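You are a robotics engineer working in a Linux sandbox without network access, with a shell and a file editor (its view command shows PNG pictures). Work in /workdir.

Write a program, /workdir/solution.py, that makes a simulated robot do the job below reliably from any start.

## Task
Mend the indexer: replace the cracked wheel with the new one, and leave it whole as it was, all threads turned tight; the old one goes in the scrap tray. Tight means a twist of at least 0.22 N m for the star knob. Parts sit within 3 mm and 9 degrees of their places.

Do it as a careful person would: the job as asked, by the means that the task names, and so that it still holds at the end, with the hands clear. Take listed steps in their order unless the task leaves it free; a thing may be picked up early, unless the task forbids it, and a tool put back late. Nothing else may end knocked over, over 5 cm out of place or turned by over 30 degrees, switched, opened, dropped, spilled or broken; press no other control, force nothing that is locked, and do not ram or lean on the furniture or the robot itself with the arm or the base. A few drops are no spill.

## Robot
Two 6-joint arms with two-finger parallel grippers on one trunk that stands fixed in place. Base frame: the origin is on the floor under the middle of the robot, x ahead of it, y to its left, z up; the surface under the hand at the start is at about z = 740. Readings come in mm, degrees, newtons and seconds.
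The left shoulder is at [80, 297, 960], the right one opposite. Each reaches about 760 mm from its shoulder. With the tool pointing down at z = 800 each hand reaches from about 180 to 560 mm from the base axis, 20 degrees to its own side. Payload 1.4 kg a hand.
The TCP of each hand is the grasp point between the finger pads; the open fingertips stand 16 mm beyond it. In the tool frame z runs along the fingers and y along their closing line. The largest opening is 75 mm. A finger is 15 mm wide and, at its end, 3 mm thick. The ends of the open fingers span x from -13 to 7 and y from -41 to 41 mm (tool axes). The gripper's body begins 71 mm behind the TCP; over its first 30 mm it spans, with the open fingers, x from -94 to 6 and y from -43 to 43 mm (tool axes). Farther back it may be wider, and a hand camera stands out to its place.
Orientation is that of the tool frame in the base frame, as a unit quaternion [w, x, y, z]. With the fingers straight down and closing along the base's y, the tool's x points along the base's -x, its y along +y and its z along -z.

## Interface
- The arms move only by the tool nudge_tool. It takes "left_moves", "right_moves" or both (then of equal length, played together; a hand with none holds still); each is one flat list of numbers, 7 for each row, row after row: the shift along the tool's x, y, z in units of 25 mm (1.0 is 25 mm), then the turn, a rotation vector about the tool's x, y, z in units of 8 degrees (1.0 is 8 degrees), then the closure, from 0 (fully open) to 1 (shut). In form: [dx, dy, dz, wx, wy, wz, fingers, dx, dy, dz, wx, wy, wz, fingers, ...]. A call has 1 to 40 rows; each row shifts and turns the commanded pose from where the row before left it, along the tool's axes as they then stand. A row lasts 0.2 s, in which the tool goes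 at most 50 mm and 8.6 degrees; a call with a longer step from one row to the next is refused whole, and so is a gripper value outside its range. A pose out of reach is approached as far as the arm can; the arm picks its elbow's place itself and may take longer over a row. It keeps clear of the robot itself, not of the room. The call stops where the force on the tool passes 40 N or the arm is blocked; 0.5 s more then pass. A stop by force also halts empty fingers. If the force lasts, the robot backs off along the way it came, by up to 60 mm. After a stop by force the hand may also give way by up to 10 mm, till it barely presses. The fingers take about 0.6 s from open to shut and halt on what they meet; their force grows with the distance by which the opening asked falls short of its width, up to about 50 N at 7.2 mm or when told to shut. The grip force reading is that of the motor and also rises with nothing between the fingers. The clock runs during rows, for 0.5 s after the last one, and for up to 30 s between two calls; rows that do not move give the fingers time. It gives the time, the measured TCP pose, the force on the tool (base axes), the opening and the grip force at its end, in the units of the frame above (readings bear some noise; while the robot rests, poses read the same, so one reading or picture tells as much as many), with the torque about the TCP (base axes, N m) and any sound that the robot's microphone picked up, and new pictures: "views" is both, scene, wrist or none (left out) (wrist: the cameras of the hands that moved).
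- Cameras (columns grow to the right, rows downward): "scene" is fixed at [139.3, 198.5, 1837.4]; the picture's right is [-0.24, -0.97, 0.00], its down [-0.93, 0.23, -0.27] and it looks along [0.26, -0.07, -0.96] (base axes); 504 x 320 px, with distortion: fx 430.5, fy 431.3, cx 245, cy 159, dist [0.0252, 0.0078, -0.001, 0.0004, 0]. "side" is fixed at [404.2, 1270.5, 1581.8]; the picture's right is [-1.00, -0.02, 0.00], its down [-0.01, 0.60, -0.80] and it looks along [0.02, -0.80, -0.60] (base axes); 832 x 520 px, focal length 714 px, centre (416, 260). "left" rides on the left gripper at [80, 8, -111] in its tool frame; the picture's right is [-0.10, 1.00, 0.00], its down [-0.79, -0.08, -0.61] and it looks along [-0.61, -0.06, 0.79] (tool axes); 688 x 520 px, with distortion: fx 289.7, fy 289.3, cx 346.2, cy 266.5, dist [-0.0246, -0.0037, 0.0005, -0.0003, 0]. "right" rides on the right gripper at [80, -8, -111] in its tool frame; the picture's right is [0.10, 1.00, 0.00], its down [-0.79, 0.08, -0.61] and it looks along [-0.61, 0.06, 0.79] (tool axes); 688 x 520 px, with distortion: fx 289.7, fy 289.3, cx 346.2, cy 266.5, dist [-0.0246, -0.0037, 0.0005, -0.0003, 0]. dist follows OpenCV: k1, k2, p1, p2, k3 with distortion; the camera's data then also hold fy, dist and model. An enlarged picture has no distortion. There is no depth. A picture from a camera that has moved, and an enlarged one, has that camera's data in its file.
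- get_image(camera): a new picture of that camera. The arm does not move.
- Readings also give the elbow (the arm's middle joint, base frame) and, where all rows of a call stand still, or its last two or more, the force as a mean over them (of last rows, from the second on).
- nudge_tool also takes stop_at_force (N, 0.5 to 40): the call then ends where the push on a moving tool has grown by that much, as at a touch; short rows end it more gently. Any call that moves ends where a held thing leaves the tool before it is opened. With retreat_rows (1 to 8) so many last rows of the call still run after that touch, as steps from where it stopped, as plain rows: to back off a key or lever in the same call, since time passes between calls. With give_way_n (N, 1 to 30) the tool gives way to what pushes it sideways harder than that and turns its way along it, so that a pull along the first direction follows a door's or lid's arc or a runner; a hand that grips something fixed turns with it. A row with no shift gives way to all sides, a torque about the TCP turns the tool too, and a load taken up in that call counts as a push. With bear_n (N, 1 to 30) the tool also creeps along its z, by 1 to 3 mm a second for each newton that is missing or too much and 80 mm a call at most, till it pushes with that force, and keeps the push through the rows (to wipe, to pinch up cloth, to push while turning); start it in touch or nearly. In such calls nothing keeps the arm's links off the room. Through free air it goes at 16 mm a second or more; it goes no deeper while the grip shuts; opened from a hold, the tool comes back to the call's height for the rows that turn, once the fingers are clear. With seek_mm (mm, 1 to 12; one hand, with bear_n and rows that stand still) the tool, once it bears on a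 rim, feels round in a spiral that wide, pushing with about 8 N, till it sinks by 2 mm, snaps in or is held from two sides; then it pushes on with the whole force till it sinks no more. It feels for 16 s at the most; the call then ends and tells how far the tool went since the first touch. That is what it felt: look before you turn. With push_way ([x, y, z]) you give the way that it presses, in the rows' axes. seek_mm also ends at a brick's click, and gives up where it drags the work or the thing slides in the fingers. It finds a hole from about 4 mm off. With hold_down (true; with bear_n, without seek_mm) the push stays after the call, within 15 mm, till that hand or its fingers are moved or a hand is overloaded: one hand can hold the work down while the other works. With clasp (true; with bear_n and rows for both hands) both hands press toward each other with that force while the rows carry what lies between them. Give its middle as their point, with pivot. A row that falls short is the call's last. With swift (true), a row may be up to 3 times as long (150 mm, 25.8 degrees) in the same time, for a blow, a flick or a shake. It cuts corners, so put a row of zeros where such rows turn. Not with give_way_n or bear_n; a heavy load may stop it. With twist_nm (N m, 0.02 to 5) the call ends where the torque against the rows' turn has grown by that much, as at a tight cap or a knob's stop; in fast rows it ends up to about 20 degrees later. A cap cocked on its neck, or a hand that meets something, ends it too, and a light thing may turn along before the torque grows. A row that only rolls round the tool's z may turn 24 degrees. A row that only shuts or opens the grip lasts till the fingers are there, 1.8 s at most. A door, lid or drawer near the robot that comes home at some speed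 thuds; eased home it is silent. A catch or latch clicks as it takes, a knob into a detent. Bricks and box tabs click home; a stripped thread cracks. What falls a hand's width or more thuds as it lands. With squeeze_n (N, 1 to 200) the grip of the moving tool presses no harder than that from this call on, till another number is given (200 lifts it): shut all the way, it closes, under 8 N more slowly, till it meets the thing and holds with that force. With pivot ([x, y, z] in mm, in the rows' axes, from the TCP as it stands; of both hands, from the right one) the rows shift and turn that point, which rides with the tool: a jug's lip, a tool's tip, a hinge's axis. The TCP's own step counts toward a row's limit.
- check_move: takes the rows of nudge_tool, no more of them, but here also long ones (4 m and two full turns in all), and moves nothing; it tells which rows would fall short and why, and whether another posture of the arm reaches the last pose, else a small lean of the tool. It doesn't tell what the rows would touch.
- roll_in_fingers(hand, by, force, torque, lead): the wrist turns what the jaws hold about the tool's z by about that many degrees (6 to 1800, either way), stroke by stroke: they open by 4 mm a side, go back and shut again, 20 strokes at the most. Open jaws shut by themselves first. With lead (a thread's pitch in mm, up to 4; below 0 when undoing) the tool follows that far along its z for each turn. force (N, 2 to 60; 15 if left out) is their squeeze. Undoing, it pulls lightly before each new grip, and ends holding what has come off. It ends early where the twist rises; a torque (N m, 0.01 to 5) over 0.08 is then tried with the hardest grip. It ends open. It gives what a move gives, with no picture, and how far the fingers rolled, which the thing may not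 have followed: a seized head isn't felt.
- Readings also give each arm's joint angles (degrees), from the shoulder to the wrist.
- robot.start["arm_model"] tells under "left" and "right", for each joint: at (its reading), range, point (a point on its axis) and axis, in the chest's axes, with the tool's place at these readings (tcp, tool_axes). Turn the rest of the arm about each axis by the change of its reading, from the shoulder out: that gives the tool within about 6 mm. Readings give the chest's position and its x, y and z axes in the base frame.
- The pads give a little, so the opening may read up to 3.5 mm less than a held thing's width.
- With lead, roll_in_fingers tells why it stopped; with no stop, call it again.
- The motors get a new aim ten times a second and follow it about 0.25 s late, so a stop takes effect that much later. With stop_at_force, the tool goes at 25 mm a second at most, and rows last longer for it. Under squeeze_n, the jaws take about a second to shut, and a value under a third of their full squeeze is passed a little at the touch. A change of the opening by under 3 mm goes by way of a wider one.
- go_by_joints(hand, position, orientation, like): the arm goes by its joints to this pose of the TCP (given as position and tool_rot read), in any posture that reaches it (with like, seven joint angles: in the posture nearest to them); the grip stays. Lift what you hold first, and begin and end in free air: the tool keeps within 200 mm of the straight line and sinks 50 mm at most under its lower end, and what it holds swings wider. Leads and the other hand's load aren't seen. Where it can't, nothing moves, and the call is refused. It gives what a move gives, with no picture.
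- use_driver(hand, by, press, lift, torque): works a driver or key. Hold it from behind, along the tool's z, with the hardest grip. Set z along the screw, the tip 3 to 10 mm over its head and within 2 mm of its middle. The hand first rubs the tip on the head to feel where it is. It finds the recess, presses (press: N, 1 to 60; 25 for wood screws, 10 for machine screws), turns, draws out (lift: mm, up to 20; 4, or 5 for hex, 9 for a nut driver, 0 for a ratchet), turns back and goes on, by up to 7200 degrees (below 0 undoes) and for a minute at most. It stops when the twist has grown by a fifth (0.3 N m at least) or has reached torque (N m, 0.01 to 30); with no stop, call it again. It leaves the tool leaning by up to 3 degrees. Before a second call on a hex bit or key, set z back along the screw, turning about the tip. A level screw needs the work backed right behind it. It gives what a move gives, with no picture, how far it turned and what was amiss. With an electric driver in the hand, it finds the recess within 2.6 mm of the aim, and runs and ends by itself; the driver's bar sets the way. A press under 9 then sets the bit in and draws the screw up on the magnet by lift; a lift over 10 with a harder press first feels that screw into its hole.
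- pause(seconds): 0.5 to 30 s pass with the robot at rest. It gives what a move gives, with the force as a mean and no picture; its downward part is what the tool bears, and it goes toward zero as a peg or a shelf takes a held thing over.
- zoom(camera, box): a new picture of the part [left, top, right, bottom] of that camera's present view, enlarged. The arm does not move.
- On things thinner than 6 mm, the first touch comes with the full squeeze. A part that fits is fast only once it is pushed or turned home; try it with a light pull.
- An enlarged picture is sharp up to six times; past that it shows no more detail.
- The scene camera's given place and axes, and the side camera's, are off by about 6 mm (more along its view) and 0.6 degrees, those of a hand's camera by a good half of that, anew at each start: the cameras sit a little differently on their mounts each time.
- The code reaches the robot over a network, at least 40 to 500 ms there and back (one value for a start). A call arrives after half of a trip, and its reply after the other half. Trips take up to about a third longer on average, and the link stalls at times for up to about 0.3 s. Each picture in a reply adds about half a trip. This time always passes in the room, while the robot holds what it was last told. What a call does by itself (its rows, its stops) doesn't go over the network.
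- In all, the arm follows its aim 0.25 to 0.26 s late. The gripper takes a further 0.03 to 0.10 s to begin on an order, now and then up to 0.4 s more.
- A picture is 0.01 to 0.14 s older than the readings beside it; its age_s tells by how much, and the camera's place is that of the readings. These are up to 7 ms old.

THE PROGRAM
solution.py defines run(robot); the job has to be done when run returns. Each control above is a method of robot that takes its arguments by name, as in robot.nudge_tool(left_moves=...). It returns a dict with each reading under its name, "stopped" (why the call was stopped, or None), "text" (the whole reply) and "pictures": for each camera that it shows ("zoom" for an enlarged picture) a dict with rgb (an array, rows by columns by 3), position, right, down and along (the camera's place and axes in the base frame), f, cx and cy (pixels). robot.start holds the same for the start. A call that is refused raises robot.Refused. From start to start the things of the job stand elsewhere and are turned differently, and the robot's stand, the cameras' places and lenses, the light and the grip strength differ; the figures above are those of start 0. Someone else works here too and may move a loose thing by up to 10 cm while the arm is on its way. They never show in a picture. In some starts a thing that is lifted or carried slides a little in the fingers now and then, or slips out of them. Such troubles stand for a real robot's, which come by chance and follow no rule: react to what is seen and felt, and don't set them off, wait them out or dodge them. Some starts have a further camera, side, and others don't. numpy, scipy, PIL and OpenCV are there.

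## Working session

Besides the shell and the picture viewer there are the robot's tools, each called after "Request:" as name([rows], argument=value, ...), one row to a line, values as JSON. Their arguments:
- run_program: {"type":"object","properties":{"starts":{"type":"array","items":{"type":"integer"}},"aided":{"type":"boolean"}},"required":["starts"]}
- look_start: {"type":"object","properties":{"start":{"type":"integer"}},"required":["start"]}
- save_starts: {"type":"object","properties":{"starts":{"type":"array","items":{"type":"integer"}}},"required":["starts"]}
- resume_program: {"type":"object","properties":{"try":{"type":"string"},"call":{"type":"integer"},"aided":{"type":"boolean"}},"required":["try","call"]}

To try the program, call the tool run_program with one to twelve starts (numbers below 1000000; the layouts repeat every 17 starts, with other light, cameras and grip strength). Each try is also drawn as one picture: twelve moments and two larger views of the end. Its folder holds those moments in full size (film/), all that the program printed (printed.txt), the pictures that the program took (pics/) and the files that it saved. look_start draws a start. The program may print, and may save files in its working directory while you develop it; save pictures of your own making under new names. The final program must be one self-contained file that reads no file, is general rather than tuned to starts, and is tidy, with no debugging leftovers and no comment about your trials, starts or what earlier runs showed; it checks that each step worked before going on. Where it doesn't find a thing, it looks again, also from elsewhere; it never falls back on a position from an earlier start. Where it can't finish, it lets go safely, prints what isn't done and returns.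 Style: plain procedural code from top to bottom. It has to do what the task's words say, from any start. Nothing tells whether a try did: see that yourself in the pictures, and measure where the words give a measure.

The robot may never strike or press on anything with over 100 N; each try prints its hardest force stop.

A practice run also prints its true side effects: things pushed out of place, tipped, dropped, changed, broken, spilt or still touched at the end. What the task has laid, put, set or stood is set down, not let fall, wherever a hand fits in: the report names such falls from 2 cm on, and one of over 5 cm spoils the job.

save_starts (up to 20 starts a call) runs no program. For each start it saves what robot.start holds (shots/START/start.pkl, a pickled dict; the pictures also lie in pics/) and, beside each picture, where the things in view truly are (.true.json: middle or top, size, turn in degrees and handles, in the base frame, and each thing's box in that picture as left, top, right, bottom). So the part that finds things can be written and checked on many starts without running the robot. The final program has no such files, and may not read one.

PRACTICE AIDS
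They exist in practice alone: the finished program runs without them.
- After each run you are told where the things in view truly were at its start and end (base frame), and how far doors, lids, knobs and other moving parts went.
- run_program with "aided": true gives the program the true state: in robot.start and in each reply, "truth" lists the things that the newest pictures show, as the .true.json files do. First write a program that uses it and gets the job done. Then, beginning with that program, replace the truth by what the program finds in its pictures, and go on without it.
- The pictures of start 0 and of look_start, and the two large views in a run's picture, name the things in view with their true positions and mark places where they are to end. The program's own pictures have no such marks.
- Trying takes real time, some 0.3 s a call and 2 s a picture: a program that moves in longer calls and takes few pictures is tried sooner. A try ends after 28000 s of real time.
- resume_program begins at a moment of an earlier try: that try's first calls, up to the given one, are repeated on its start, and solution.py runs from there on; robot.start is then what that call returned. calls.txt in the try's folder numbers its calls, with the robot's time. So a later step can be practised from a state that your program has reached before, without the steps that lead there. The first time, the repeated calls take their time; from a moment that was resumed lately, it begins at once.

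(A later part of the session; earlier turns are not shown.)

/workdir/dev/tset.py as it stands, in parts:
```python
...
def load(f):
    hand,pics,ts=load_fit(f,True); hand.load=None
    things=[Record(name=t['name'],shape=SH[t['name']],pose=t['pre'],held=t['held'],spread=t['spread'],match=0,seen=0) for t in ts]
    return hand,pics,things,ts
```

```bash
cd /workdir && cat src/f_bench.py
```

```text
# ---------------------------------------------------------------- what is on the bench

STUD_TOP = 133.0
CLEAR = TABLE + 174.0  # at this height of the TCP, fingers and load pass over the stud
STEADY = np.array([0.3, 0.3, 0.5, 0.2, 0.2, 2.5])
SEATED = np.array([1.0, 1.0, 3.0, 1.0, 1.0, 4.0])
LOOSE = np.array([8.0, 8.0, 4.0, 0.3, 0.3, 6.0])
ASKEW = np.array([8.0, 8.0, 15.0, 10.0, 10.0, 8.0])
GRIPPED = np.array([2.0, 2.0, 2.0, 2.5, 2.5, 3.0])


def make_thing(name, shape, colour=None, seat=0.0):
    """A thing on the bench; seat is its height on the shaft."""
    return Record(name=name, shape=shape, colour=colour, seat=seat,
                  pose=None, held=False, lost=False, spread=np.zeros(6), match=0.0, seen=0)


def make_bench(robot):
    cracked, new = make_thing("cracked wheel", WHEEL, TAN, 50), make_thing("new wheel", WHEEL, WHITE, 50)
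    kept = [make_thing("spacer", SPACER, GREY, 69), make_thing("pocket wheel", WHEEL, PURPLE, 81),
            make_thing("timing cam", CAM, GREEN, 100), make_thing("washer", WASHER, BRASS, 110),
            make_thing("star knob", KNOB, BLACK, 118)]
    return Record(left=make_hand(robot, "left"), right=make_hand(robot, "right"), working=None,
                  base=make_thing("indexer", BASE), tray=make_thing("scrap tray", TRAY, RED),
                  cracked=cracked, new=new, kept=kept, knob=kept[-1], stack=[cracked, *kept],
                  scrapped=False, tight=False,
                  bare=np.zeros(CELLS.shape[:2], bool), pale=np.zeros(CELLS.shape[:2], bool), off_board=None)


def off_shaft(bench, pose):
    return norm(pose[:2, 3] - bench.base.pose[:2, 3])


def indexer(bench, without=None):
    """The base and the parts that are on it, each turned as last seen within its play on the shaft."""
    seated = [part for part in bench.stack if part is not without]
    for part in seated:
        if part is bench.knob:
            part.spread = SEATED
        else:
            play = 0 if part.pose is None else wrap(yaw_of(part.pose) - yaw_of(bench.base.pose), 90)
            part.pose = bench.base.pose @ upright(0, 0, part.seat, np.clip(play, -6, 6) * (part.shape.period > 0))
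            part.spread = STEADY * [1, 1, 1, 1, 1, part.shape.period > 0]
    return [bench.base, *seated]


def lying_about(bench):
    things = [bench.tray, bench.cracked, bench.new, *bench.kept]
    return [thing for thing in things if thing.pose is not None and not thing.held and thing not in bench.stack]


def on_plate(bench, pose, margin=0.0):
    return (abs(carry(inv(bench.base.pose), pose[:3, 3])[:2]) < BASE.solids[0].outline.max(0) + margin).all()


def chart(bench, hand, picture):
    """Note from a picture where the table is bare, and where a big pale board, the leaflet, stands."""
    pixels, shown = top_view(hand, picture, CELLS, TABLE, indexer(bench))
    tints = (sample(picture["tints"], pixels) - table_tint(hand, picture))[shown]
    bench.bare[shown] = (norm(tints[:, :2], axis=1) < 0.085) & (tints[:, 2] < 0.35)
    bench.pale[shown] = ~bench.bare[shown] & (norm(tints[:, :2], axis=1) < 0.4) & (tints[:, 2] > -0.1)
    board = cv2.morphologyEx(bench.pale.astype(np.uint8), cv2.MORPH_CLOSE, np.ones((5, 5)))
    board = cv2.morphologyEx(board, cv2.MORPH_OPEN, np.ones((15, 15)))
    board[CELLS[..., 0] < bench.base.pose[0, 3] + 100] = 0
    bench.off_board = CELL * (cv2.distanceTransform(1 - board, cv2.DIST_L2, 3).clip(0, 99)
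                              - cv2.distanceTransform(board, cv2.DIST_L2, 3))


def screen(thing):
    """A thing that is not fitted itself, but hides what is behind it."""
    shape = Record(edges=np.zeros((0, 6)), solids=thing.shape.solids)
    return Record(shape=shape, pose=thing.pose, held=thing.held, spread=np.zeros(6))


def tumble(hand, pictures, thing, others):
    """Try whether a loose thing fits the pictures better leaning on something, or the other way up."""
    def middle(shape):
        return frame((0, 0, (shape.solids[0].bottom + shape.solids[0].top) / 2))

    leaning = [frame(turn=(*tilt * heading(way), 0))
               for tilt, step in ((0, 360), (20, 90), (40, 60)) for way in range(0, 360, step)]
    trials = [(thing.shape, lean) for lean in leaning]
    trials += [(OTHER_SIDE[thing.shape], lean) for lean in leaning[:5] if thing.shape in OTHER_SIDE]
    centre, calibration = levelled(thing.pose @ middle(thing.shape)), (hand.calibration, hand.doubt)
    for shape, lean in trials:
        trial = Record(shape=shape, pose=centre @ lean @ inv(middle(shape)), held=False,
                       spread=ASKEW * [1, 1, 1, 1, 1, shape.period > 0])
        fit(hand, pictures, [trial, *map(screen, others)], (6, 4, 3, 2, 1.2, 0.8))
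        hand.calibration, hand.doubt = calibration
        if trial.match > 0.75 and trial.seen * trial.match ** 0.5 > 1.08 * thing.seen * thing.match ** 0.5:
            vars(thing).update(vars(trial))
        if thing.match > 0.88:
            return


def look(bench, hand, thing, spread):
    """Fit a thing, with the indexer if it is near, to new pictures, and return the thing's pose in the room."""
    whole, pose, shape = photograph(hand), placed(hand, thing), thing.shape
    others = indexer(bench, thing) if off_shaft(bench, pose) < 50 else []
    things = [thing, *others, *([hand.load] if hand.load and not thing.held else [])]
    reach = max(shape.radius + 14, 32)
    pictures = [enlarge(hand, carry(pose, grid([-reach, reach], [-reach, reach], [0, shape.height]))), whole]
    thing.spread = spread * [1, 1, 1, 1, 1, shape.period > 0]
    if others:
        shifts = grid(spaced(9, 1.5), spaced(9, 1.5), [0], [0], [0], [0])
        realign(hand, pictures[1], things, bench.base.pose, shifts, 1.5)
    first = thing.pose
    fit(hand, pictures, things)
    if thing.match < 0.75:
        before = thing.pose, thing.match, thing.seen
        thing.pose = first
        if thing.held:
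            scan(hand, pictures[0], things, grid(spaced(8, 2), [0], spaced(10, 2), [0], spaced(25, 5), [0]), 2.5)
        else:
            yaws = spaced(shape.period / 2, 6)
            slack = np.minimum(1.2 * spread, 10)
            scan(hand, pictures[0], things, grid(*[spaced(s, 2) for s in slack[:2]], [0], [0], [0], yaws), 2.5)
        fit(hand, pictures, things, (4, 3, 2, 1.2, 0.8))
        if thing.match < before[1]:
            thing.pose, thing.match, thing.seen = before
    if thing.match < 0.75 and spread is LOOSE:
        tumble(hand, pictures, thing, things[1:])
    if others and bench.base.match < 0.45:
        raise Trouble("the indexer is not seen where it should be")
    return placed(hand, thing)


def recognised(thing):
    return thing.match > 0.55 and thing.seen > 30


def look_for(bench, hand, thing, spread):
    look(bench, hand, thing, spread)
    if not recognised(thing):
        thing.lost = True
        raise Trouble(f"the {thing.name} is not where it was")


def lookout(hand, bearing, radius=310.0):
    return pointing_down((*hand.points[0, :2] + radius * heading(bearing), TABLE + 225), bearing)


def view_of(hand, thing, turn):
    place = thing.pose[:2, 3]
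    return pointing_down((*place, CLEAR + 25), bearing_of(hand, place) + turn)


def over(hand, tool):
    return within_reach(hand, raised(tool, max(CLEAR - tool[2, 3], 0)))


def rise(hand):
    """Go straight up until fingers and load clear everything."""
    for _ in range(3):
        tool = tool_pose(hand)
        if tool[2, 3] > CLEAR - 7:
            return
        low = tool[2, 3] < CLEAR - 50
        way = [within_reach(hand, raised(tool, 30))] if low else []
        move(hand, *way, over(hand, tool), step=10 if hand.load else 20)
    if tool_pose(hand)[2, 3] < CLEAR - 12:
        raise Trouble(f"the {hand.name} hand does not come up")


def go_over(hand, tool):
    rise(hand)
    travel(hand, over(hand, tool))


def stand_by(hand):
    go_over(hand, lookout(hand, 20 * np.sign(hand.points[0, 1]), 270))


def lock_on(bench, hand, picture):
    """Calibrate a hand on the indexer from a rough start: on its plate first, then on all of it."""
    things = indexer(bench)
    before, doubt = hand.calibration.copy(), hand.doubt
    plate = raised(bench.base.pose, 13)
    realign(hand, picture, things, plate, grid(spaced(40, 4), spaced(40, 4), [0], [0], [0], spaced(6, 3)), 4)
    fit(hand, [picture], [bench.base, *map(screen, things[1:])], (12, 9, 6, 4, 2, 1.2))
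    hand.doubt = doubt
    realign(hand, picture, things, plate, grid([0], [0], [0], spaced(5, 0.5), spaced(5, 0.5), [0]), 1)
    fit(hand, [picture], things, (3, 2, 1.5, 1.2))
    if bench.base.match > 0.65 and bench.base.seen > 50:
        return True
    hand.calibration, hand.doubt = before, doubt
    return False


def sight_indexer(bench, hand):
    """Look for the pocket wheel, and round it for the orange sensor, which tells how the indexer is turned."""
    picture, wheel = photograph(hand), bench.kept[1]
    orange = likeness(hand, picture, ORANGE)
    pose = sightings(hand, picture, wheel, TABLE + wheel.seat, tool_pose(hand)[:2, 3], 100)[0][1]
    turned = [raised(pose, -wheel.seat) @ upright(0, 0, 0, 90 * k) for k in range(4)]
    patches = [carry(base, grid(spaced(18, 2), 66 + spaced(14, 2), [110]))[None, :, :2] for base in turned]
    shares = [sample(orange, top_view(hand, picture, patch, TABLE + 110)[0]).mean() for patch in patches]
    bench.base.pose = turned[np.argmax(shares)]
    for part in bench.stack:
        part.pose = raised(bench.base.pose, part.seat)
    return max(shares) > 0.06 and lock_on(bench, hand, picture)


def find_indexer(bench):
    """Find the indexer, calibrate the left hand on it, and place it by the arm's readings near its start."""
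    hand, wheel = bench.left, bench.kept[1]
    views = [lookout(hand, bearing, radius) for radius in (340, 400, 260) for bearing in (-30, -5, -55, 20, -80, 45)]
    for view in views:
        go_over(hand, view)
        hand.calibrated = hand.calibrated or calibrate_camera(hand)
        score, pose = sightings(hand, photograph(hand), wheel, TABLE + wheel.seat, view[:2, 3], 330)[0]
        if hand.calibrated and score > 0.25:
            go_over(hand, pointing_down((*pose[:2, 3], TABLE + 205), bearing_of(hand, pose[:2, 3]) - 70))
            if sight_indexer(bench, hand):
                break
    else:
        raise Trouble("the indexer was not found")
    place = bench.base.pose[:3, 3]
    for turn in (0, 70):
        go_over(hand, pointing_down(place + [0, 0, 190], bearing_of(hand, place) + turn))
        if not lock_on(bench, hand, photograph(hand)):
            raise Trouble("the indexer was not recognised from near by")
    seen_from = tool_pose(hand)
    hand.calibration[0] = 0
    hand.calibration[6:8] = (hand.home - forward(hand, hand.zero + hand.calibration[:6])[0])[:2, 3]
    for thing in indexer(bench):
        thing.pose = tool_pose(hand) @ inv(seen_from) @ thing.pose


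def survey(bench):
    """Chart the table, and note roughly where the new wheel and the scrap tray are."""
    hand, best = bench.left, {}
    for bearing in (-60, -32, -4, 24, 52):
        go_over(hand, lookout(hand, bearing))
        picture = photograph(hand)
        chart(bench, hand, picture)
        for thing in (bench.new, bench.tray):
            score, pose = sightings(hand, picture, thing, TABLE + 2, tool_pose(hand)[:2, 3], 330)[0]
            if score > best.get(thing.name, 0.45 if thing is bench.new else 0.15):
                best[thing.name], thing.pose = score, pose
    if bench.tray.pose is not None:
        go_over(hand, view_of(hand, bench.tray, 75))
        chart(bench, hand, photograph(hand))
        sight(bench, hand, bench.tray)


def wake(bench, hand):
    """Calibrate the second hand when it is first needed."""
    bearing = bearing_of(hand, bench.base.pose[:2, 3])
    for turn in (0, -18, 18, -36, 36):
        if not hand.calibrated:
            go_over(hand, lookout(hand, bearing + turn, 370))
            set_gap(hand, FULL_GAP)
            hand.calibrated = calibrate_camera(hand) and lock_on(bench, hand, photograph(hand))
    if not hand.calibrated:
        raise Trouble(f"the {hand.name} hand could not be calibrated")


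def sight(bench, hand, thing):
    """Look for a thing in what the hand's camera shows, on the table and on each level of the indexer."""
    picture, last, shape = photograph(hand), thing.pose, thing.shape
    found = sightings(hand, picture, thing, TABLE + 2, tool_pose(hand)[:2, 3], 300)
    if thing is bench.tray:
        score, pose = found[0]
        stayed = last is not None and norm(pose[:2, 3] - last[:2, 3]) < 20
        thing.pose = pose if score > 0.55 or stayed and score > 0.3 else last
        return thing.pose is not last
    twins = [other.pose for other in lying_about(bench) if other.shape.radius == shape.radius and not other.lost]
    found = [(score, pose) for score, pose in found
             if not on_plate(bench, pose) and all(norm(pose[:2, 3] - twin[:2, 3]) > 20 for twin in twins)]
    if off_shaft(bench, tool_pose(hand)) < 300:
        tops = {part.seat + solid.top for part in indexer(bench, thing)[-2:] for solid in part.shape.solids}
        for level in tops | {13.0, 44.0, thing.seat}:
            found += sightings(hand, picture, thing, TABLE + level, bench.base.pose[:2, 3], 110)
    tried = []
    for score, pose in sorted(found, key=lambda sighting: -sighting[0]):
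        if score > 0.35 and len(tried) < 6 and all(norm((pose - other)[:3, 3]) > 24 for other in tried):
            tried.append(pose)
            before = hand.calibration.copy(), hand.doubt
            thing.pose = pose
            look(bench, hand, thing, LOOSE)
            if thing.match > 0.72 and thing.seen > 40 and abs(thing.pose[2, 3] - pose[2, 3]) < 40:
                return True
            (hand.calibration, hand.doubt), thing.shape = before, shape
    thing.pose = last
    return False


def find(bench, hand, thing):
    """Find a thing that is not where it was: from where the hand is, from over its last place, then all round."""
    thing.lost = True
    views = [lookout(hand, bearing * np.sign(hand.points[0, 1]), radius)
             for radius, bearings in ((320, range(-75, 76, 25)), (210, range(75, -76, -30)), (400, range(-60, 76, 25)))
             for bearing in bearings]
    if thing.pose is not None:
        views[:0] = [view_of(hand, thing, turn) for turn in (75, -75, 0)]
    for view in [None, *views]:
        if view is not None:
            go_over(hand, view)
        if sight(bench, hand, thing):
            thing.lost = False
            return True
    return False
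```

```bash
cd /workdir && cat src/g_handle.py
```

```text
# ---------------------------------------------------------------- planning grips

SQUEEZE = 35.0
ROBOT_FRONT = 175.0  # a hand that is low down stays ahead of this
PADS = frame((0, 0, 8))  # where the fingers touch a part, in the tool's frame
OPENING = 18.0  # the open fingers are this much wider than the part


@cache
def hand_points(gap):
    """Points on the outside of the fingers, the gripper's body and the camera, in the tool's frame."""
    points = [grid(np.linspace(-95, 10, 11), spaced(66, 11), [-58]),
              grid(np.linspace(20, 105, 9), spaced(27, 9), [-88])]
    for z in np.linspace(13, -50, 9):
        back, thick = np.interp(-z, [-13, 14, 62], [-4, -33, -85]), np.interp(-z, [-13, 14, 62], [3.5, 8.5, 29])
        points.append(grid(np.linspace(back, 7, 7), np.outer([-1, 1], [gap / 2, gap / 2 + thick]).ravel(), [z]))
    return np.vstack(points)


def distances(pose, solid, points):
    """How far points are beside a solid's plan, and how far above its top."""
    own = carry(inv(pose), points)
    return sample(solid.beside, (own[None, :, :2] - solid.corner) * 4)[0], own[:, 2] - solid.top


def clearance(bench, part, tool):
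    """Least distance from the opened hand to what stands round the part that it grips."""
    points = carry(tool, hand_points(part.shape.width + OPENING))
    if points[:, 2].min() < TABLE - 2:
        return 0.0
    cells = (points[None, :, :2] - CELLS[0, 0]) / CELL
    least = max((sample(bench.off_board, cells)[0] + 0.5 * (points[:, 2] - TABLE)).min(), 4)
    least = min(least, max(20 + (points[:, 0].min() - ROBOT_FRONT) / 6, 4))
    in_tray = bench.tray.pose is not None and norm(bench.tray.pose[:2, 3] - tool[:2, 3]) < 85
    things = [thing for thing in lying_about(bench) if thing is not part and not (thing is bench.tray and in_tray)]
    obstacles = [(bench.base.pose, solid) for solid in BASE.solids[:5]]
    if off_shaft(bench, tool) > 12:
        things, obstacles = things + indexer(bench, part), []
    for pose, solid in obstacles + [(thing.pose, solid) for thing in things for solid in thing.shape.solids]:
        beside, above = distances(pose, solid, points)
        least = min(least, np.maximum(beside, 3 * above + 3).min())
    return least


def overhung(bench, part):
    """Whether something of the indexer is in the way of lifting a part that lies beside the shaft."""
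    rim = carry(part.pose, part.shape.edges[:, :3])
    gaps = [distances(thing.pose, solid, rim)[0].min() for thing in indexer(bench, part) for solid in thing.shape.solids
            if thing.pose[2, 3] + solid.bottom > rim[:, 2].max() - 3]
    return off_shaft(bench, part.pose) > 12 and min(gaps, default=1) < 0.5


def strain(bench, hand, part, tool):
    """How awkward it is to hold a part with this tool pose; infinite if it cannot be done."""
    lift = CLEAR - tool[2, 3] if off_shaft(bench, tool) < 12 else 40
    room = room_at(hand, tool)
    if room > 2.5:
        room = min(room, room_at(hand, raised(tool, lift)) + 1)
    gap = clearance(bench, part, tool) if room > 2.5 else 0
    return np.inf if gap < 3 else max(10 - room, 0) ** 2 / 4 + 0.6 * max(20 - gap, 0)


def best_placing(bench, hand, part, in_tool, goals):
    """Of several (cost, pose) for a held part, the best, with the strain added to its cost."""
    best = np.inf, None
    for cost, goal in sorted(goals, key=lambda option: option[0]):
        if cost < best[0]:
            cost += strain(bench, hand, part, goal @ inv(in_tool))
            best = (cost, goal) if cost < best[0] else best
    return best


def any_turn(hand, place, in_tool):
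    """Upright poses at a place; those cost least for which the wrist stays near its middle."""
    goals = [upright(*place, yaw) for yaw in range(0, 360, 15)]
    rolls = [abs(wrap(facing(goal @ inv(in_tool)) - bearing_of(hand, place))) for goal in goals]
    return [(roll / 40, goal) for roll, goal in zip(rolls, goals) if roll < 112]


def seatings(bench, hand, part, in_tool):
    """The poses in which a part can sit on the shaft; its former one costs least."""
    seat = raised(bench.base.pose, part.seat)
    if part.shape.period != 90:
        return any_turn(hand, seat[:3, 3], in_tool)
    return [(5 * (k > 0 and part is not bench.new), seat @ upright(0, 0, 0, 90 * k)) for k in range(4)]


def grip_pose(part, yaw, lean, above=0.0):
    pose = part.pose if tilt_of(part.pose) > 4 else levelled(part.pose)
    height = part.shape.grip - PADS[2, 3] + max(lean / 14, -lean / 5) + above
    return pose @ pointing_down((*-part.shape.aside * heading(yaw), height), yaw, lean) @ inv(PADS)


def plan_grip(bench, hand, part, goals=None):
    """The least cost of gripping a part and taking it on to one of goals(in_tool), and that grip's (yaw, lean)."""
    best = np.inf, None
    for lean in () if overhung(bench, part) else part.shape.leans:
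        hopeless = set()
        for yaw in part.shape.yaws:
            tool = grip_pose(part, yaw, lean)
            extra = lean - part.shape.leans[0]
            cost = max(0.8 * extra, -2 * extra) + abs(wrap(facing(tool) - facing(tool_pose(hand)))) / 50
            cost += strain(bench, hand, part, tool) if cost < best[0] and yaw % 90 not in hopeless else np.inf
            if cost < best[0] and goals:
                in_tool = inv(tool) @ part.pose
                cost += best_placing(bench, hand, part, in_tool, goals(in_tool))[0]
                hopeless |= {yaw % 90} if cost == np.inf else set()
            if cost < best[0]:
                best = cost, (yaw, lean)
    return best


def can_grip(bench, hand, part):
    return plan_grip(bench, hand, part)[1] is not None


def room_for(bench, part):
    """A map of how much bare table a part would have all round it."""
    bare = bench.bare.copy()
    for thing in [bench.base, *lying_about(bench)]:
        own = carry(inv(thing.pose), np.insert(CELLS, 2, TABLE, axis=-1))[..., :2]
        outline = thing.shape.solids[0].outline
        bare &= (abs(own) > abs(outline).max(0) + 4).any(-1) | (norm(own, axis=-1) > thing.shape.radius + 4)
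    return cv2.distanceTransform(bare.astype(np.uint8), cv2.DIST_L2, 5) * CELL - part.shape.radius


def free_spot(bench, hand, part, in_tool, cost):
    """A pose on the bare table for a part that is held so, where the map of costs is low."""
    room = room_for(bench, part)
    cost = np.where(room > 16, cost + 3 * np.maximum(45 - room, 0), np.inf)
    cost += 6 * np.maximum(ROBOT_FRONT + 95 - CELLS[..., 0], 0)
    cost += 2 * np.maximum(abs(reach_to(hand, CELLS) - 340) - 90, 0)
    best = np.inf, None
    for _ in range(25):
        index = np.unravel_index(np.argmin(cost), cost.shape)
        if cost[index] >= best[0]:
            break
        awkward, goal = best_placing(bench, hand, part, in_tool, any_turn(hand, (*CELLS[index], TABLE), in_tool))
        best = min(best, (cost[index] + 10 * awkward, goal), key=lambda option: option[0])
        cost[norm(CELLS - CELLS[index], axis=-1) < 22] = np.inf
    if best[1] is None:
        raise Trouble(f"there is no room on the table for the {part.name}")
    return best[1]


# ---------------------------------------------------------------- picking and placing

def grasp(hand, part, squeeze=SQUEEZE):
    if carry(inv(part.pose), tool_pose(hand)[:3, 3])[2] > part.shape.grip + 7:
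        raise Trouble(f"the fingers do not come down beside the {part.name}")
    set_gap(hand, 0, squeeze_n=squeeze)
    if not -6 < hand.gap - part.shape.width < 2:
        set_gap(hand, part.shape.width + OPENING)
        raise Trouble(f"the fingers missed the {part.name}")
    hand.load, part.pose, part.held = part, inv(tool_pose(hand)) @ part.pose, True


def let_go(hand):
    send(hand, [hand.joints])
    set_gap(hand, disown(hand).shape.width + OPENING)


def pick(bench, hand, part, goals=None):
    """Go to a part, grip it and lift it clear."""
    for _ in range(4):
        grip = plan_grip(bench, hand, part, goals)[1] or plan_grip(bench, hand, part)[1]
        if grip is None:
            raise Trouble(f"the {hand.name} hand cannot get at the {part.name}")
        planned = grip_pose(part, *grip)
        go_over(hand, planned)
        set_gap(hand, part.shape.width + OPENING)
        move(hand, raised(planned, min(40, max(CLEAR - planned[2, 3], 25))), step=20)
        look_for(bench, hand, part, SEATED if off_shaft(bench, part.pose) < 6 else LOOSE)
        miss = difference(grip_pose(part, *grip), planned)
        if norm(miss[:3]) < 15 and norm(miss[3:]) < 10:
            break
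    else:
        raise Trouble(f"the {part.name} does not stay in one place")
    settle(hand, grip_pose(part, *grip, 20), 2.5, 4.0, 4)
    move(hand, grip_pose(part, *grip, 5), step=6)
    look_for(bench, hand, part, SEATED)
    settle(hand, grip_pose(part, *grip), 1.2, 1.0, 4)
    grasp(hand, part)
    lift(bench, hand)


def pull_off(bench, hand):
    """Take a load that is on the shaft up over the stud, with too light a pull to lift the indexer."""
    tool, part = tool_pose(hand), hand.load
    way = TABLE + STUD_TOP + 6 - placed(hand, part)[2, 3]
    if off_shaft(bench, tool) < 12 and way > 4:
        if move(hand, raised(tool, way), step=5, free=False, stop_at_force=13)["stopped"]:
            let_go(hand)
            raise Trouble(f"the {part.name} does not come off the shaft")
    if part in bench.stack:
        bench.stack.remove(part)


def lift(bench, hand):
    pull_off(bench, hand)
    rise(hand)
    check_load(bench, hand)


def check_load(bench, hand):
    pose = look(bench, hand, hand.load, GRIPPED)
    if not recognised(hand.load):
        raise Trouble(f"the {hand.load.name} is not seen well in the hand")
    return pose


def set_down(bench, hand, goal):
    """Lower the load until it bears on what is under it, let go, and see where it stands."""
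    part = hand.load
    move(hand, raised(goal, 20) @ inv(part.pose), step=20)
    look(bench, hand, part, GRIPPED)
    move(hand, raised(goal, 2) @ inv(part.pose), step=6, free=False)
    for depth in range(2, 22, 4):
        height = tool_pose(hand)[2, 3]
        move(hand, raised(goal, -depth) @ inv(part.pose), step=5, free=False)
        if height - tool_pose(hand)[2, 3] < 1.8:
            break
    if placed(hand, part)[2, 3] > goal[2, 3] + 8:
        raise Trouble(f"the {part.name} does not come down to its place")
    let_go(hand)
    part.pose = upright(*part.pose[:2, 3], goal[2, 3], yaw_of(part.pose))
    move(hand, within_reach(hand, raised(tool_pose(hand), 35)), step=12)
    look_for(bench, hand, part, LOOSE)


def go_to_free_spot(bench, hand, in_tool, cost=None):
    """Carry the load over bare table: near the indexer, but leaving free what both hands reach."""
    part = hand.load
    if cost is None:
        cost = np.maximum(norm(CELLS - bench.base.pose[:2, 3], axis=-1), 170)
        cost += np.clip(600 - reach_to(bench.right, CELLS), 0, 40) * 4
    for _ in range(4):
        goal = free_spot(bench, hand, part, in_tool, cost)
        go_over(hand, pointing_down((goal @ inv(in_tool))[:3, 3], facing(goal @ inv(in_tool)), 180 - tilt_of(part.pose)))
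        chart(bench, hand, photograph(hand))
        if bench.bare[norm(CELLS - goal[:2, 3], axis=-1) < part.shape.radius + 10].mean() > 0.97:
            return goal
    raise Trouble(f"no bare place was found for the {part.name}")


def park(bench, hand, cost=None):
    set_down(bench, hand, go_to_free_spot(bench, hand, hand.load.pose, cost))


def roll_over(bench, hand):
    """Right a load that is on its back: stand it on its far edge, and draw it over that in a light grip."""
    part = hand.load
    length = part.shape.aside + part.shape.radius
    end = pointing_down((part.shape.aside, 0, 15), 0, -34) @ inv(PADS)
    goal = go_to_free_spot(bench, hand, inv(end))
    way = [goal @ frame(((length + 8) * (ahead - 1), 0, max(length * up - 18, 0))) @ end
           for up, ahead in map(heading, range(-15, 91, 15))]
    move(hand, raised(way[0], 35), step=15)
    set_gap(hand, 0, squeeze_n=4)
    move(hand, *way, step=7, free=False)
    let_go(hand)
    part.shape, part.pose = RIGHTED[part.shape], goal
    move(hand, within_reach(hand, raised(tool_pose(hand), 35)), step=12)
    part.lost = True


def line_up(bench, hand, goal):
    """Bring the load to goal in free air, by eye."""
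    for slack in (0.9, 1.2, 1.5, 2.0, 3.0):
        miss = difference(goal, check_load(bench, hand))
        if norm(miss[:2]) < slack and abs(miss[2]) < 3 and norm(miss[3:]) < 0.3 + slack:
            return
        settle(hand, goal @ inv(hand.load.pose), 0.8, 2.0, 2)
    raise Trouble(f"the {hand.load.name} could not be lined up with the shaft")


def feel_round(hand, middle, radius, turn):
    """Spiral the load out and in again about a pose, rocking it a little."""
    changes = [np.sin(np.radians(way / 6)) * np.array([*heading(way) * radius, 0, *heading(1.7 * way) * turn / 3,
                                                       heading(0.6 * way)[1] * turn]) for way in range(0, 1081, 30)]
    move(hand, *[displaced(middle, change) @ inv(hand.load.pose) for change in changes], step=1.8, turn=2, free=False)


def slide_down(bench, hand, goal, slack):
    """Push the load down the shaft to goal, feeling for the way if it sticks."""
    part = hand.load
    for attempt in range(4):
        if attempt:
            stuck = raised(goal, placed(hand, part)[2, 3] - goal[2, 3] - 3.3)
            feel_round(hand, stuck, 3 + attempt / 2, 1 + 2.5 * attempt * (part.shape.period == 90))
        move(hand, raised(goal, -3 - 3 * attempt) @ inv(part.pose), step=5, free=False, stop_at_force=16)
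        if check_load(bench, hand)[2, 3] - goal[2, 3] < slack:
            return
    raise Trouble(f"the {part.name} sticks on the shaft")


def thread_on(bench, hand, rest):
    """Take the load over the stud and down the shaft until its underside is at the height rest."""
    part = hand.load
    goal = best_placing(bench, hand, part, part.pose, seatings(bench, hand, part, part.pose))[1]
    if goal is None:
        raise Trouble(f"the {part.name} is held so that it cannot be put on")
    foot = raised(goal, -part.seat)
    go_over(hand, raised(foot, STUD_TOP + 16) @ inv(part.pose))
    line_up(bench, hand, raised(foot, STUD_TOP + 5))
    slide_down(bench, hand, raised(foot, max(rest, 127)), 2.5)
    if rest < 101:
        slide_down(bench, hand, raised(foot, 102), 2.5)
    if rest < 120:
        slide_down(bench, hand, raised(foot, rest), 1.3)


def is_seated(bench, part):
    miss = difference(raised(bench.base.pose, part.seat), part.pose)
    turned = abs(wrap(yaw_of(part.pose) - yaw_of(bench.base.pose), 90)) if part.shape.period == 90 else 0
    return recognised(part) and norm(miss[:2]) < 2.5 and abs(miss[2]) < 2.5 and tilt_of(part.pose) < 4 and turned < 6
```

```bash
cd /workdir && cat src/h_job.py; cat dev/hooks.py dev/drops.py dev/tset.py dev/mk.sh
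```

```text
# ---------------------------------------------------------------- the knob

PITCH = 1.25
THREAD = 8.0  # the knob rests on the start of the thread this far over its seat
TWIST = 0.4  # N m as the motors read it; their friction is the margin over the 0.22 asked for
PROOF = 8.0  # turned this far past a seated knob, the wrist presses harder than TWIST
UNDO, DO_UP = 1, -1


def knob_height(bench, hand):
    return placed(hand, bench.knob)[2, 3] - TABLE - bench.knob.seat


def on_stud(bench, hand):
    """Whether the knob is down on the stud, where its thread may have taken."""
    knob = placed(hand, bench.knob)
    return off_shaft(bench, knob) < 5 and tilt_of(knob) < 8 and -3 < knob_height(bench, hand) < THREAD + 2.5


def on_knob(bench, height, yaw, lean):
    """Tool pose that holds the knob at a height over its seat."""
    place = bench.base.pose[:3, 3] + [0, 0, bench.knob.seat + height + bench.knob.shape.grip + lean / 16]
    return pointing_down(place, yaw, lean)


def wrist_range(bench, hand, lean):
    """The widest run of directions that the tool can face on the knob."""
    runs, run = [(0, 0)], []
    for yaw in bearing_of(hand, bench.base.pose[:2, 3]) + spaced(112, 8):
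        run = [*run, yaw] if room_at(hand, on_knob(bench, THREAD + 8, yaw, lean)) > 2.5 else []
        runs += [(run[0], run[-1])] if run else []
    return max(runs, key=np.ptp)


def stroke_plan(bench, hand, way):
    """The lean of the tool, and the directions that it faces at the start and the end of a stroke."""
    lean = max(LEANS[:4], key=lambda lean: min(np.ptp(wrist_range(bench, hand, lean)), 240) - 6 * lean)
    return (lean, *wrist_range(bench, hand, lean)[::way])


def turns_to(bench, hand, yaw):
    """Steps of a turn about the shaft, from the way that the tool faces to yaw, through the wrist's middle."""
    bearing = bearing_of(hand, bench.base.pose[:2, 3])
    return np.linspace(0, wrap(yaw - bearing) - wrap(facing(tool_pose(hand)) - bearing), 13)[1:]


def grip_knob(bench, hand, yaw, lean):
    """Bring the open hand round to face yaw, grip the knob, and return its height over its seat."""
    knob = bench.knob
    if off_shaft(bench, tool_pose(hand)) > 10 or tool_pose(hand)[2, 3] > CLEAR - 15:
        go_over(hand, on_knob(bench, 0, yaw, lean))
        set_gap(hand, FULL_GAP)
        look_for(bench, hand, knob, SEATED * [1, 1, 1, 1, 1, 4])
        settle(hand, on_knob(bench, knob_height(bench, hand) + 22, yaw, lean), 2.5, 4.0, 3)
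        move(hand, on_knob(bench, knob_height(bench, hand), yaw, lean), step=8)
    else:
        height, start = knob_height(bench, hand), facing(tool_pose(hand))
        move(hand, *[on_knob(bench, height, start + by, lean) for by in turns_to(bench, hand, yaw)], turn=20)
    knob.pose = upright(*bench.base.pose[:2, 3], knob.pose[2, 3], yaw_of(knob.pose))
    look_for(bench, hand, knob, SEATED * [1, 1, 1, 1, 1, 2])
    height = knob_height(bench, hand)
    settle(hand, on_knob(bench, height, yaw, lean), 2.0, 2.0, 2)
    grasp(hand, knob, 60)
    return height


def turn_knob(bench, hand, yaw, push, rate, **options):
    """Turn the gripped knob along its thread, aiming push lower, until the tool faces yaw."""
    knob = placed(hand, bench.knob)
    goals = [upright(*bench.base.pose[:2, 3], knob[2, 3] - push + PITCH * by / 360, yaw_of(knob) + by)
             for by in turns_to(bench, hand, yaw)]
    return move(hand, *[goal @ inv(bench.knob.pose) for goal in goals], turn=rate, free=False, **options)


def unscrew(bench, hand):
    """Turn the knob, stroke by stroke, until a light pull takes it off."""
    lean, start, end = stroke_plan(bench, hand, UNDO)
    for _ in range(30):
        height = grip_knob(bench, hand, start, lean)
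        turn_knob(bench, hand, end, -0.5, 18)
        if height > THREAD - 2.2:
            before = tool_pose(hand)
            move(hand, raised(before, 8), step=5, free=False)
            if tool_pose(hand)[2, 3] - before[2, 3] > 3:
                return lift(bench, hand)
        let_go(hand)
    raise Trouble("the knob does not come off")


def start_thread(bench, hand):
    """Set the knob on the stud and give it a first turn, so that the thread takes."""
    thread_on(bench, hand, bench.knob.seat + THREAD)
    turn_knob(bench, hand, wrist_range(bench, hand, 180 - tilt_of(bench.knob.pose))[0], 3, 7, twist_nm=TWIST)
    let_go(hand)


def turn_down(bench, hand, end, height):
    """Give the gripped knob one stroke, and tell whether it came to a stop where it withstands the twist."""
    for _ in range(3):
        reply = turn_knob(bench, hand, end, 3 if height > THREAD - 1.5 else 1, 4 if height < 1 else 14, twist_nm=TWIST)
        if not reply["stopped"] or turns_to(bench, hand, end)[-1] > -PROOF:
            break
        turn_knob(bench, hand, facing(tool_pose(hand)) - PROOF, 1, 2)
        if take_reading(hand, hand.robot.pause(seconds=0.6))[hand.name + "_ft_torque"][2] > TWIST:
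            return True
    return False


def tighten(bench, hand):
    """Turn the knob down, stroke by stroke, and tell whether it got tight on its seat."""
    lean, start, end = stroke_plan(bench, hand, DO_UP)
    for stroke in range(30):
        height = grip_knob(bench, hand, start, lean)
        tight = turn_down(bench, hand, end, height)
        let_go(hand)
        if tight or stroke > 5 and height > THREAD - 1.2:
            return height < 1.6
    return False


# ---------------------------------------------------------------- the job

SETBACKS = 7  # troubles in a row before giving up
MOST_STEPS = 70


def other_hand(bench, hand):
    return bench.left if hand is bench.right else bench.right


def take_over(bench, hand):
    """Clear the way for a hand."""
    if bench.working is not hand:
        stand_by(other_hand(bench, hand))
        bench.working = hand
    if bench.base.pose is not None:
        wake(bench, hand)
    return hand


def get_ready(bench):
    bench.base.pose = None
    take_over(bench, bench.left)
    find_indexer(bench)
    survey(bench)


def search(bench, thing):
    """Find a thing again, and strike it from the stack if it no longer sits there."""
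    first = bench.right if thing is bench.tray else bench.working
    if not any(find(bench, take_over(bench, hand), thing) for hand in (first, other_hand(bench, first))):
        raise Trouble(f"the {thing.name} was not found")
    if thing in bench.stack and not (on_stud(bench, first) if thing is bench.knob else is_seated(bench, thing)):
        bench.stack.remove(thing)


def set_aside(bench, part, hand):
    take_over(bench, hand)
    if part is bench.knob and on_stud(bench, hand):
        unscrew(bench, hand)
    else:
        pick(bench, hand, part)
    if part.shape in RIGHTED:
        roll_over(bench, hand)
    else:
        park(bench, hand)


def hand_over(bench, part, taker):
    """Have the other hand lay a part where the taker reaches it."""
    giver = take_over(bench, other_hand(bench, taker))
    pick(bench, giver, part)
    reach = reach_to(taker, CELLS)
    park(bench, giver, np.where(reach < 520, 3 * np.maximum(reach, 420), np.inf))


def places_in_tray(bench, hand, in_tool, offsets=(0, -10, -20)):
    """Poses for the cracked wheel in the scrap tray, at offsets from its middle away from the hand's stand."""
    middle = bench.tray.pose[:2, 3]
    places = [(*middle + offset * heading(bearing_of(hand, middle)), TABLE + 4) for offset in offsets]
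    return [(cost + 4 * k, goal) for k, place in enumerate(places) for cost, goal in any_turn(hand, place, in_tool)]


def lay_in_tray(bench, hand):
    """Carry the cracked wheel to the scrap tray, look whether that has stayed in its place, and set it down."""
    wheel, tray, stayed = hand.load, bench.tray, False
    for _ in range(6):
        goal = best_placing(bench, hand, wheel, wheel.pose, places_in_tray(bench, hand, wheel.pose))[1]
        if goal is None:
            raise Trouble(f"the {hand.name} hand does not reach into the scrap tray")
        go_over(hand, goal @ inv(wheel.pose))
        if stayed:
            set_down(bench, hand, goal)
            rise(hand)
            break
        before = tray.pose
        stayed = find(bench, hand, tray) and norm(tray.pose[:2, 3] - before[:2, 3]) < 20
    if hand.load or not find(bench, hand, tray) or abs(carry(inv(tray.pose), wheel.pose[:3, 3])).max() > 42:
        raise Trouble("the cracked wheel does not lie in the scrap tray")
    bench.scrapped = True


def scrap(bench):
    """Take the cracked wheel to the scrap tray in one go if a hand reaches both with ease, else by way of the table."""
    wheel, hands = bench.cracked, (bench.left, bench.right)
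    goals = {hand: partial(places_in_tray, bench, hand, offsets=[12]) for hand in hands}
    costs = {hand: plan_grip(bench, hand, wheel, goals[hand])[0] for hand in hands}
    hand = min(hands, key=costs.get)
    shared = (reach_to(bench.left, CELLS) < 470) & (reach_to(bench.right, CELLS) < 470) & (CELLS[..., 0] > 270)
    if costs[hand] == np.inf or costs[hand] > 22 and wheel in bench.stack and room_for(bench, wheel)[shared].max() > 20:
        return hand_over(bench, wheel, min(hands, key=lambda hand: reach_to(hand, bench.tray.pose[:2, 3])))
    pick(bench, take_over(bench, hand), wheel, goals[hand])
    lay_in_tray(bench, hand)


def put_on(bench, part):
    hand = bench.left
    if not can_grip(bench, hand, part):
        return hand_over(bench, part, hand)
    pick(bench, take_over(bench, hand), part, partial(seatings, bench, hand, part))
    if part is bench.knob:
        start_thread(bench, hand)
    else:
        thread_on(bench, hand, part.seat)
        let_go(hand)
        move(hand, raised(tool_pose(hand), 20), step=8)
        look_for(bench, hand, part, SEATED)
        if not is_seated(bench, part):
            raise Trouble(f"the {part.name} is not on its seat")
    bench.stack.append(part)


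def fasten(bench):
    hand = take_over(bench, bench.left)
    bench.tight = tighten(bench, hand)
    if not bench.tight:
        unscrew(bench, hand)
        raise Trouble("the knob does not run down to its seat")


def next_step(bench):
    """What is to be done next, going by where things are."""
    if bench.off_board is None:
        return partial(get_ready, bench)
    for thing in (bench.cracked, *bench.kept, bench.new, bench.tray):
        if thing.lost or thing.pose is None:
            return partial(search, bench, thing)
    strays = [part for part in lying_about(bench)
              if part.shape in RIGHTED or part is not bench.tray and on_plate(bench, part.pose, 10)]
    for part in strays:
        for hand in (bench.left, bench.right):
            if can_grip(bench, hand, part):
                return partial(set_aside, bench, part, hand)
    if bench.stack and bench.stack[-1] is not bench.cracked and (strays or bench.cracked in bench.stack):
        return partial(set_aside, bench, bench.stack[-1], bench.left)
    if not bench.scrapped:
        return partial(scrap, bench)
    if bench.knob not in bench.stack:
        return partial(put_on, bench, [bench.new, *bench.kept][len(bench.stack)])
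    return partial(fasten, bench)


def recover(bench):
    """After trouble: free the fingers, take the hand up, and put down what it holds."""
    hand = bench.working or bench.left
    if hand.load is bench.knob and on_stud(bench, hand):
        let_go(hand)
    if not hand.load and hand.gap < 20:
        set_gap(hand, 50)
    if hand.load:
        pull_off(bench, hand)
    rise(hand)
    if hand.load:
        park(bench, hand)


def worked(robot, step):
    try:
        step()
        return True
    except (Trouble, robot.Refused) as trouble:
        print("Trouble:", trouble)
        return False


def report(bench):
    undone = [] if bench.scrapped else ["the cracked wheel is not in the scrap tray"]
    undone += [f"the {part.name} is not on the shaft" for part in (bench.new, *bench.kept) if part not in bench.stack]
    print("The indexer is mended." if bench.tight else "Not done: " + ", ".join(undone or ["the knob is not tight"]))


def run(robot):
    bench, setbacks = make_bench(robot), 0
    for _ in range(MOST_STEPS):
        if bench.tight or setbacks == SETBACKS:
            break
        ready = not setbacks or worked(robot, partial(recover, bench))
        setbacks = 0 if ready and worked(robot, next_step(bench)) else setbacks + 1
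    if any(worked(robot, partial(recover, bench)) for _ in range(3)):
        worked(robot, partial(stand_by, bench.working or bench.left))
    report(bench)
# ======== development hooks
import pickle, time as _time, sys as _sys, traceback as _tb, io as _io
from PIL import Image as _Image
np.set_printoptions(precision=2,suppress=True,linewidth=220)
_TR={}; _B=[None]; _fit=fit; _N=[0]; _R=[None]; KEEP_PKL=True
def log(*a):
    with open('log.txt','a') as f: print(*a,file=f)
def _overlay(hand,picture,things):
    im=picture['rgb'].copy(); poses=in_camera(hand,things)
    for k in range(len(things)):
        e=visible_edges(picture,things,poses,k)
        if len(e)<4: continue
        uv,n=pixels_and_normals(picture,poses[k],e); d,g=nearest_edge(picture,uv,n,3)
        for q,a,b in zip(uv,d,g): cv2.circle(im,tuple(int(t) for t in np.round(q*8)),8,(0,255,0) if abs(a)<1.2 and b>2.5 else (255,0,0),-1,cv2.LINE_AA,3)
    cs,_=cv2.findContours(picture['covered'],cv2.RETR_LIST,cv2.CHAIN_APPROX_SIMPLE); cv2.drawContours(im,cs,-1,(255,255,0),1)
    return im
def _who():
    f=_sys._getframe(2); out=[]
    while f and len(out)<4:
        n=f.f_code.co_name
        if n in('keep_trying','run'): break
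        if n not in('send','follow','g','<listcomp>','wrapped'): out.append(n)
        f=f.f_back
    return '<'.join(out)
def _err(hand,t):
    n={'washer':'clamp washer','spacer':'wheel spacer','indexer':'indexer base'}.get(getattr(t,'name',0),getattr(t,'name',0))
    if n not in _TR or 'indexer base' not in _TR or _TR[n][0]<hand.robot.n-2 or _B[0].base.pose is None: return ''
    T=_TR[n][1]; P=placed(hand,t)
    if n!='indexer base': P=tpose(_TR['indexer base'][1])@inv(_B[0].base.pose)@P
    return f"ERR {(carry(P,[0,0,t.shape.height/2])-T['centre']).round(1)} {wrap(yaw_of(P)-T['yaw'],t.shape.period) if t.shape.period else 0:.1f} true tilt {T['tilt']}"
def fit(hand,pictures,things,*a,**k):
    pre=[t.pose for t in things]; cal0=hand.calibration.copy(); d0=hand.doubt; T0=tool_pose(hand)
    _fit(hand,pictures,things,*a,**k); _N[0]+=1; t0=things[0]
    log(f'  fit{_N[0]} {_who()} dT',difference(tool_pose(hand),T0),' '.join(f'{getattr(t,"name","fingers")[:5]}:{t.match:.2f}/{t.seen}' for t in things if t.seen or t is t0),p6(placed(hand,t0)),*(['in',t0.pose[:3,3]] if t0.held else []),_err(hand,t0))
    _Image.fromarray(np.hstack([cv2.resize(_overlay(hand,p,things),(688,520)) for p in pictures])).save(f'fit{_N[0]:03d}.jpg',quality=80)
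    if KEEP_PKL: pickle.dump(dict(hand={k:v for k,v in vars(hand).items() if k not in('robot','reply','load')},cal0=cal0,doubt0=d0,reading={k:v for k,v in hand.reply.items() if k!='pictures'},
        pictures=[{**{k:v for k,v in p.items() if k not in('tones','covered','rgb','tints')},'png':cv2.imencode('.jpg',p['rgb'],[1,97,cv2.IMWRITE_JPEG_SAMPLING_FACTOR,cv2.IMWRITE_JPEG_SAMPLING_FACTOR_444])[1]} for p in pictures],
        things=[dict(name=getattr(t,'name','fingers'),pre=p,pose=t.pose,held=t.held,spread=t.spread,match=t.match) for t,p in zip(things,pre)]),open(f'fit{_N[0]:03d}.pkl','wb'))
def p6(T): return np.r_[T[:3,3],yaw_of(T),tilt_of(T)]
def truth(r): return {t['name']:t for t in r['truth'] if 'centre' in t}
def tpose(t): return upright(t['centre'][0],t['centre'][1],t['foot_top_z'][0],t['yaw'])
def extra(r): return [l for l in r['text'].split('\n') if l.strip() and not l.startswith(('left_','right_','chest','time_s','left joints','right joints'))]
_send=send
def send(hand,aims,**o):
    try: return _send(hand,aims,**o)
    finally:
        r=hand.reply;h=hand.name;T=tool_pose(hand)
        if 'views' not in o: log(f'c{hand.robot.n} t={r["time_s"]} {h[0]} {_who()}',T[:3,3].round(1),f'yaw {facing(T):.0f} lean {180-tilt_of(T):.1f} F',r[h+'_ft_force'],'Tz',r[h+'_ft_torque'][2],'gap',hand.gap,r['stopped'] or '',*[x for x in extra(r) if not r['stopped'] or r['stopped'] not in x])
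_sightings=sightings
def sightings(hand,picture,thing,level,near,span):
    f=_sightings(hand,picture,thing,level,near,span); log('  sightings',thing.name,level,*[f'{s:.2f}@{p[:2,3].round()}' for s,p in f]); return f
class Counted:
    def __init__(s,robot,n=0): s._r=robot; s.n=n; s.start=robot.start; s.Refused=robot.Refused
    def __getattr__(s,k):
        f=getattr(s._r,k)
        def g(**kw):
            s.n+=1; r=f(**kw)
            if r.get('truth') and r.get('pictures'): _TR.update({t['name']:(s.n,t) for t in r['truth'] if 'centre' in t})
            return r
        return g
_CONST=['Record','BASE','WHEEL','SPACER','CAM','WASHER','KNOB','TRAY','PURPLE','RED','GREEN','BRASS','TAN','WHITE','GREY','BLACK']
class _P(pickle.Pickler):
    def persistent_id(s,o):
        if isinstance(o,Counted): return 'robot'
        for c in _CONST:
            if o is globals()[c]: return c
def save_state(bench,k):
    R=bench.left.robot
    with open(f'state{k}.pkl','wb') as f: _P(f).dump((R.n,_N[0],R.start,bench))
    log('STATE',k,'call',R.n)
def load_state(robot,path):
    R=Counted(robot)
    class U(pickle.Unpickler):
        def persistent_load(s,i): return R if i=='robot' else globals()[i]
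    R.n,_N[0],R.start,bench=U(open(path,'rb')).load()
    for h in (bench.left,bench.right): vars(h).setdefault('refused',[])
    return bench
def snap(tag,hand,picture,**more):
    pickle.dump(dict(hand={k:v for k,v in vars(hand).items() if k not in('robot','reply','load')},reading={k:v for k,v in hand.reply.items() if k!='pictures'},things=[],
        pictures=[{**{k:v for k,v in picture.items() if k not in('tones','covered','rgb','tints')},'png':cv2.imencode('.png',picture['rgb'])[1]}],**more),open(f'{tag}.pkl','wb'))
_Tinit=Trouble.__init__
def _ti(s,*a): log('TROUBLE',*a); Exception.__init__(s,*a)
Trouble.__init__=_ti
_next=next_step; _K=[0]; MOST_STEPS=45; SETBACKS=4; STOP=[lambda bench,step:False]
def next_step(bench):
    _B[0]=bench; save_state(bench,_K[0]); _K[0]+=1; step=_next(bench)
    log('=====',step.func.__name__,*[a.name for a in step.args[1:]],'cpu',round(_time.process_time()))
    if STOP[0](bench,step): bench.tight=True; return lambda:print('stopped early')
    return step
_run=run
def run(robot): _run(Counted(robot))
DROPS=[0,0.0]; _rng=np.random.default_rng(int(_time.time()*1e6)%2**31); _send2=send
def send(hand,aims,**o):
    who=_who()
    if hand.load and DROPS[0] and len(aims)>4 and not o and who.startswith(('travel','move<rise','move<set_down')) and tool_pose(hand)[2,3]>(CLEAR-30 if who.startswith('move<set') else 0) and _rng.random()<DROPS[1]*(1 if who.startswith('travel') else 0.35):
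        k=int(_rng.integers(1,len(aims)-1)); part=hand.load; DROPS[0]-=1
        _send2(hand,aims[:k]); hand.closure=1-(part.shape.width+10)/75
        _send2(hand,aims[k:k+4]); hand.closure=1.0
        try: _send2(hand,[hand.aim])
        finally:
            _time.sleep(2); r=hand.robot.get_image(camera='scene'); n={'washer':'clamp washer','spacer':'wheel spacer'}.get(part.name,part.name); T=truth(r)
            log('DROP',part.name,who,'tcp off shaft',round(off_shaft(_B[0],tool_pose(hand))),*(['in base',carry(inv(tpose(T['indexer base'])),T[n]['centre']).round(),'tilt',T[n]['tilt']] if n in T and 'indexer base' in T else ['unseen']))
    return _send2(hand,aims,**o)
_pause=take_reading
def take_reading(hand,reply):
    if _sys._getframe(1).f_code.co_name=='turn_down': log('   pause T',reply[hand.name+'_ft_torque'])
    return _pause(hand,reply)
DROPS[:]=[6,0.4]
STOP[0]=lambda bench,step: step.func is fasten
exec(open('/workdir/dev/off.py').read())
import re,time
SH={'cracked wheel':WHEEL,'new wheel':WHEEL,'pocket wheel':WHEEL,'spacer':SPACER,'timing cam':CAM,'washer':WASHER,'star knob':KNOB,'indexer':BASE}
def cases(pat='runs/024_*'):
    out=[]
    for d in sorted(glob.glob('/workdir/'+pat)):
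        L=open(d+'/log.txt').readlines(); prev=None
        for i,l in enumerate(L):
            m=re.match(r'\s+fit(\d+) look<(\w+).*ERR \[(.*?)\] (\S+) true tilt (\d+)',l)
            if not m or ' in [' in l: continue
            f=f'{d}/fit{int(m[1]):03d}.pkl'; e=np.array(m[3].split(),float); out.append((f,m[2],e,int(m[5]),L[i-1].lstrip().startswith('fit')))
    return out
def load(f):
    hand,pics,ts=load_fit(f,True); hand.load=None
    things=[Record(name=t['name'],shape=SH[t['name']],pose=t['pre'],held=t['held'],spread=t['spread'],match=0,seen=0) for t in ts]
    return hand,pics,things,ts
#!/bin/bash
cd /workdir; cat src/[a-z]_*.py dev/hooks.py "$@" > solution.py; python3 -m py_compile solution.py
```

```bash
cd /workdir && cat dev/off.py; ls /tmp/sel.pkl; python3 - <<'E'
import pickle
s=pickle.load(open('/tmp/sel.pkl','rb'))
print(type(s),len(s)); print(s[:3])
E
cat dev/ed.py dev/smoke.py
```

```text
# offline helpers
import sys,glob,pickle,io
exec(''.join(open(f).read() for f in sorted(glob.glob('/workdir/src/[a-z]_*.py'))))
np.set_printoptions(precision=2,suppress=True,linewidth=220)
from PIL import Image
def load_fit(path,before=False):
    d=pickle.load(open(path,'rb')); hand=Record(**{'hue':None,**d['hand']}); hand.reply=d['reading']
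    if before: hand.calibration=d['cal0']; hand.doubt=d['doubt0']
    pics=[prepared(hand,{**p,'rgb':cv2.imdecode(p['png'],1)}) for p in d['pictures']]
    return hand,pics,d['things']
def overlay(hand,picture,things,scale=1):
    im=cv2.resize(picture['rgb'],None,fx=scale,fy=scale,interpolation=cv2.INTER_CUBIC); poses=in_camera(hand,things)
    for k in range(len(things)):
        e=visible_edges(picture,things,poses,k)
        if len(e)<4: continue
        uv,n=pixels_and_normals(picture,poses[k],e); d,g=nearest_edge(picture,uv,n,3)
        for q,a,b in zip(uv,d,g): cv2.circle(im,tuple(int(t) for t in np.round(((q+.5)*scale-.5)*8)),8,(0,255,0) if abs(a)<1.2 and b>2.5 else (255,0,0),-1,cv2.LINE_AA,3)
    return im
def mont(ims,cols,path='/tmp/m.jpg'):
    h=max(i.shape[0] for i in ims); w=max(i.shape[1] for i in ims); W=np.zeros((h*((len(ims)+cols-1)//cols),w*cols,3),np.uint8)
    for i,im in enumerate(ims): W[(i//cols)*h:][:im.shape[0],(i%cols)*w:][:,:im.shape[1]]=im
    Image.fromarray(W).save(path,quality=90)
def p6(T): return np.r_[T[:3,3],yaw_of(T),tilt_of(T)]
def load_snap(path):
    d=pickle.load(open(path,'rb')); hand,pics,_=load_fit(path); return hand,pics[0],d.get('truth')
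def tpose(t): return upright(t['centre'][0],t['centre'][1],t['foot_top_z'][0],t['yaw'])
/tmp/sel.pkl
<class 'list'> 76
[('/workdir/runs/024_start51/fit047.pkl', 'sight', array([ 4.5, -4.7, -6.1]), 8, 'cracked wheel'), ('/workdir/runs/024_start51/fit050.pkl', 'look_for', array([ 1.5, -1.8,  1.4]), 8, 'cracked wheel'), ('/workdir/runs/024_start51/fit051.pkl', 'look_for', array([ 1.5, -1.8,  1.4]), 8, 'cracked wheel')]
def sub(p,*pairs):
    p='/workdir/'+p; s=open(p).read()
    for a,b in pairs:
        assert s.count(a)==1,(p,a,s.count(a)); s=s.replace(a,b)
    open(p,'w').write(s)
def redo(p,start,end,text):
    p='/workdir/'+p; s=open(p).read(); a=s.index(start); b=s.index(end,a+1) if end else len(s)
    open(p,'w').write(s[:a]+text+s[b:])
def rep(n,a,b): sub(f'src/{n}.py',(a,b))
def red(n,start,end,text): redo(f'src/{n}.py',start,end,text)
STOP[0]=lambda bench,step: _K[0]>2
```

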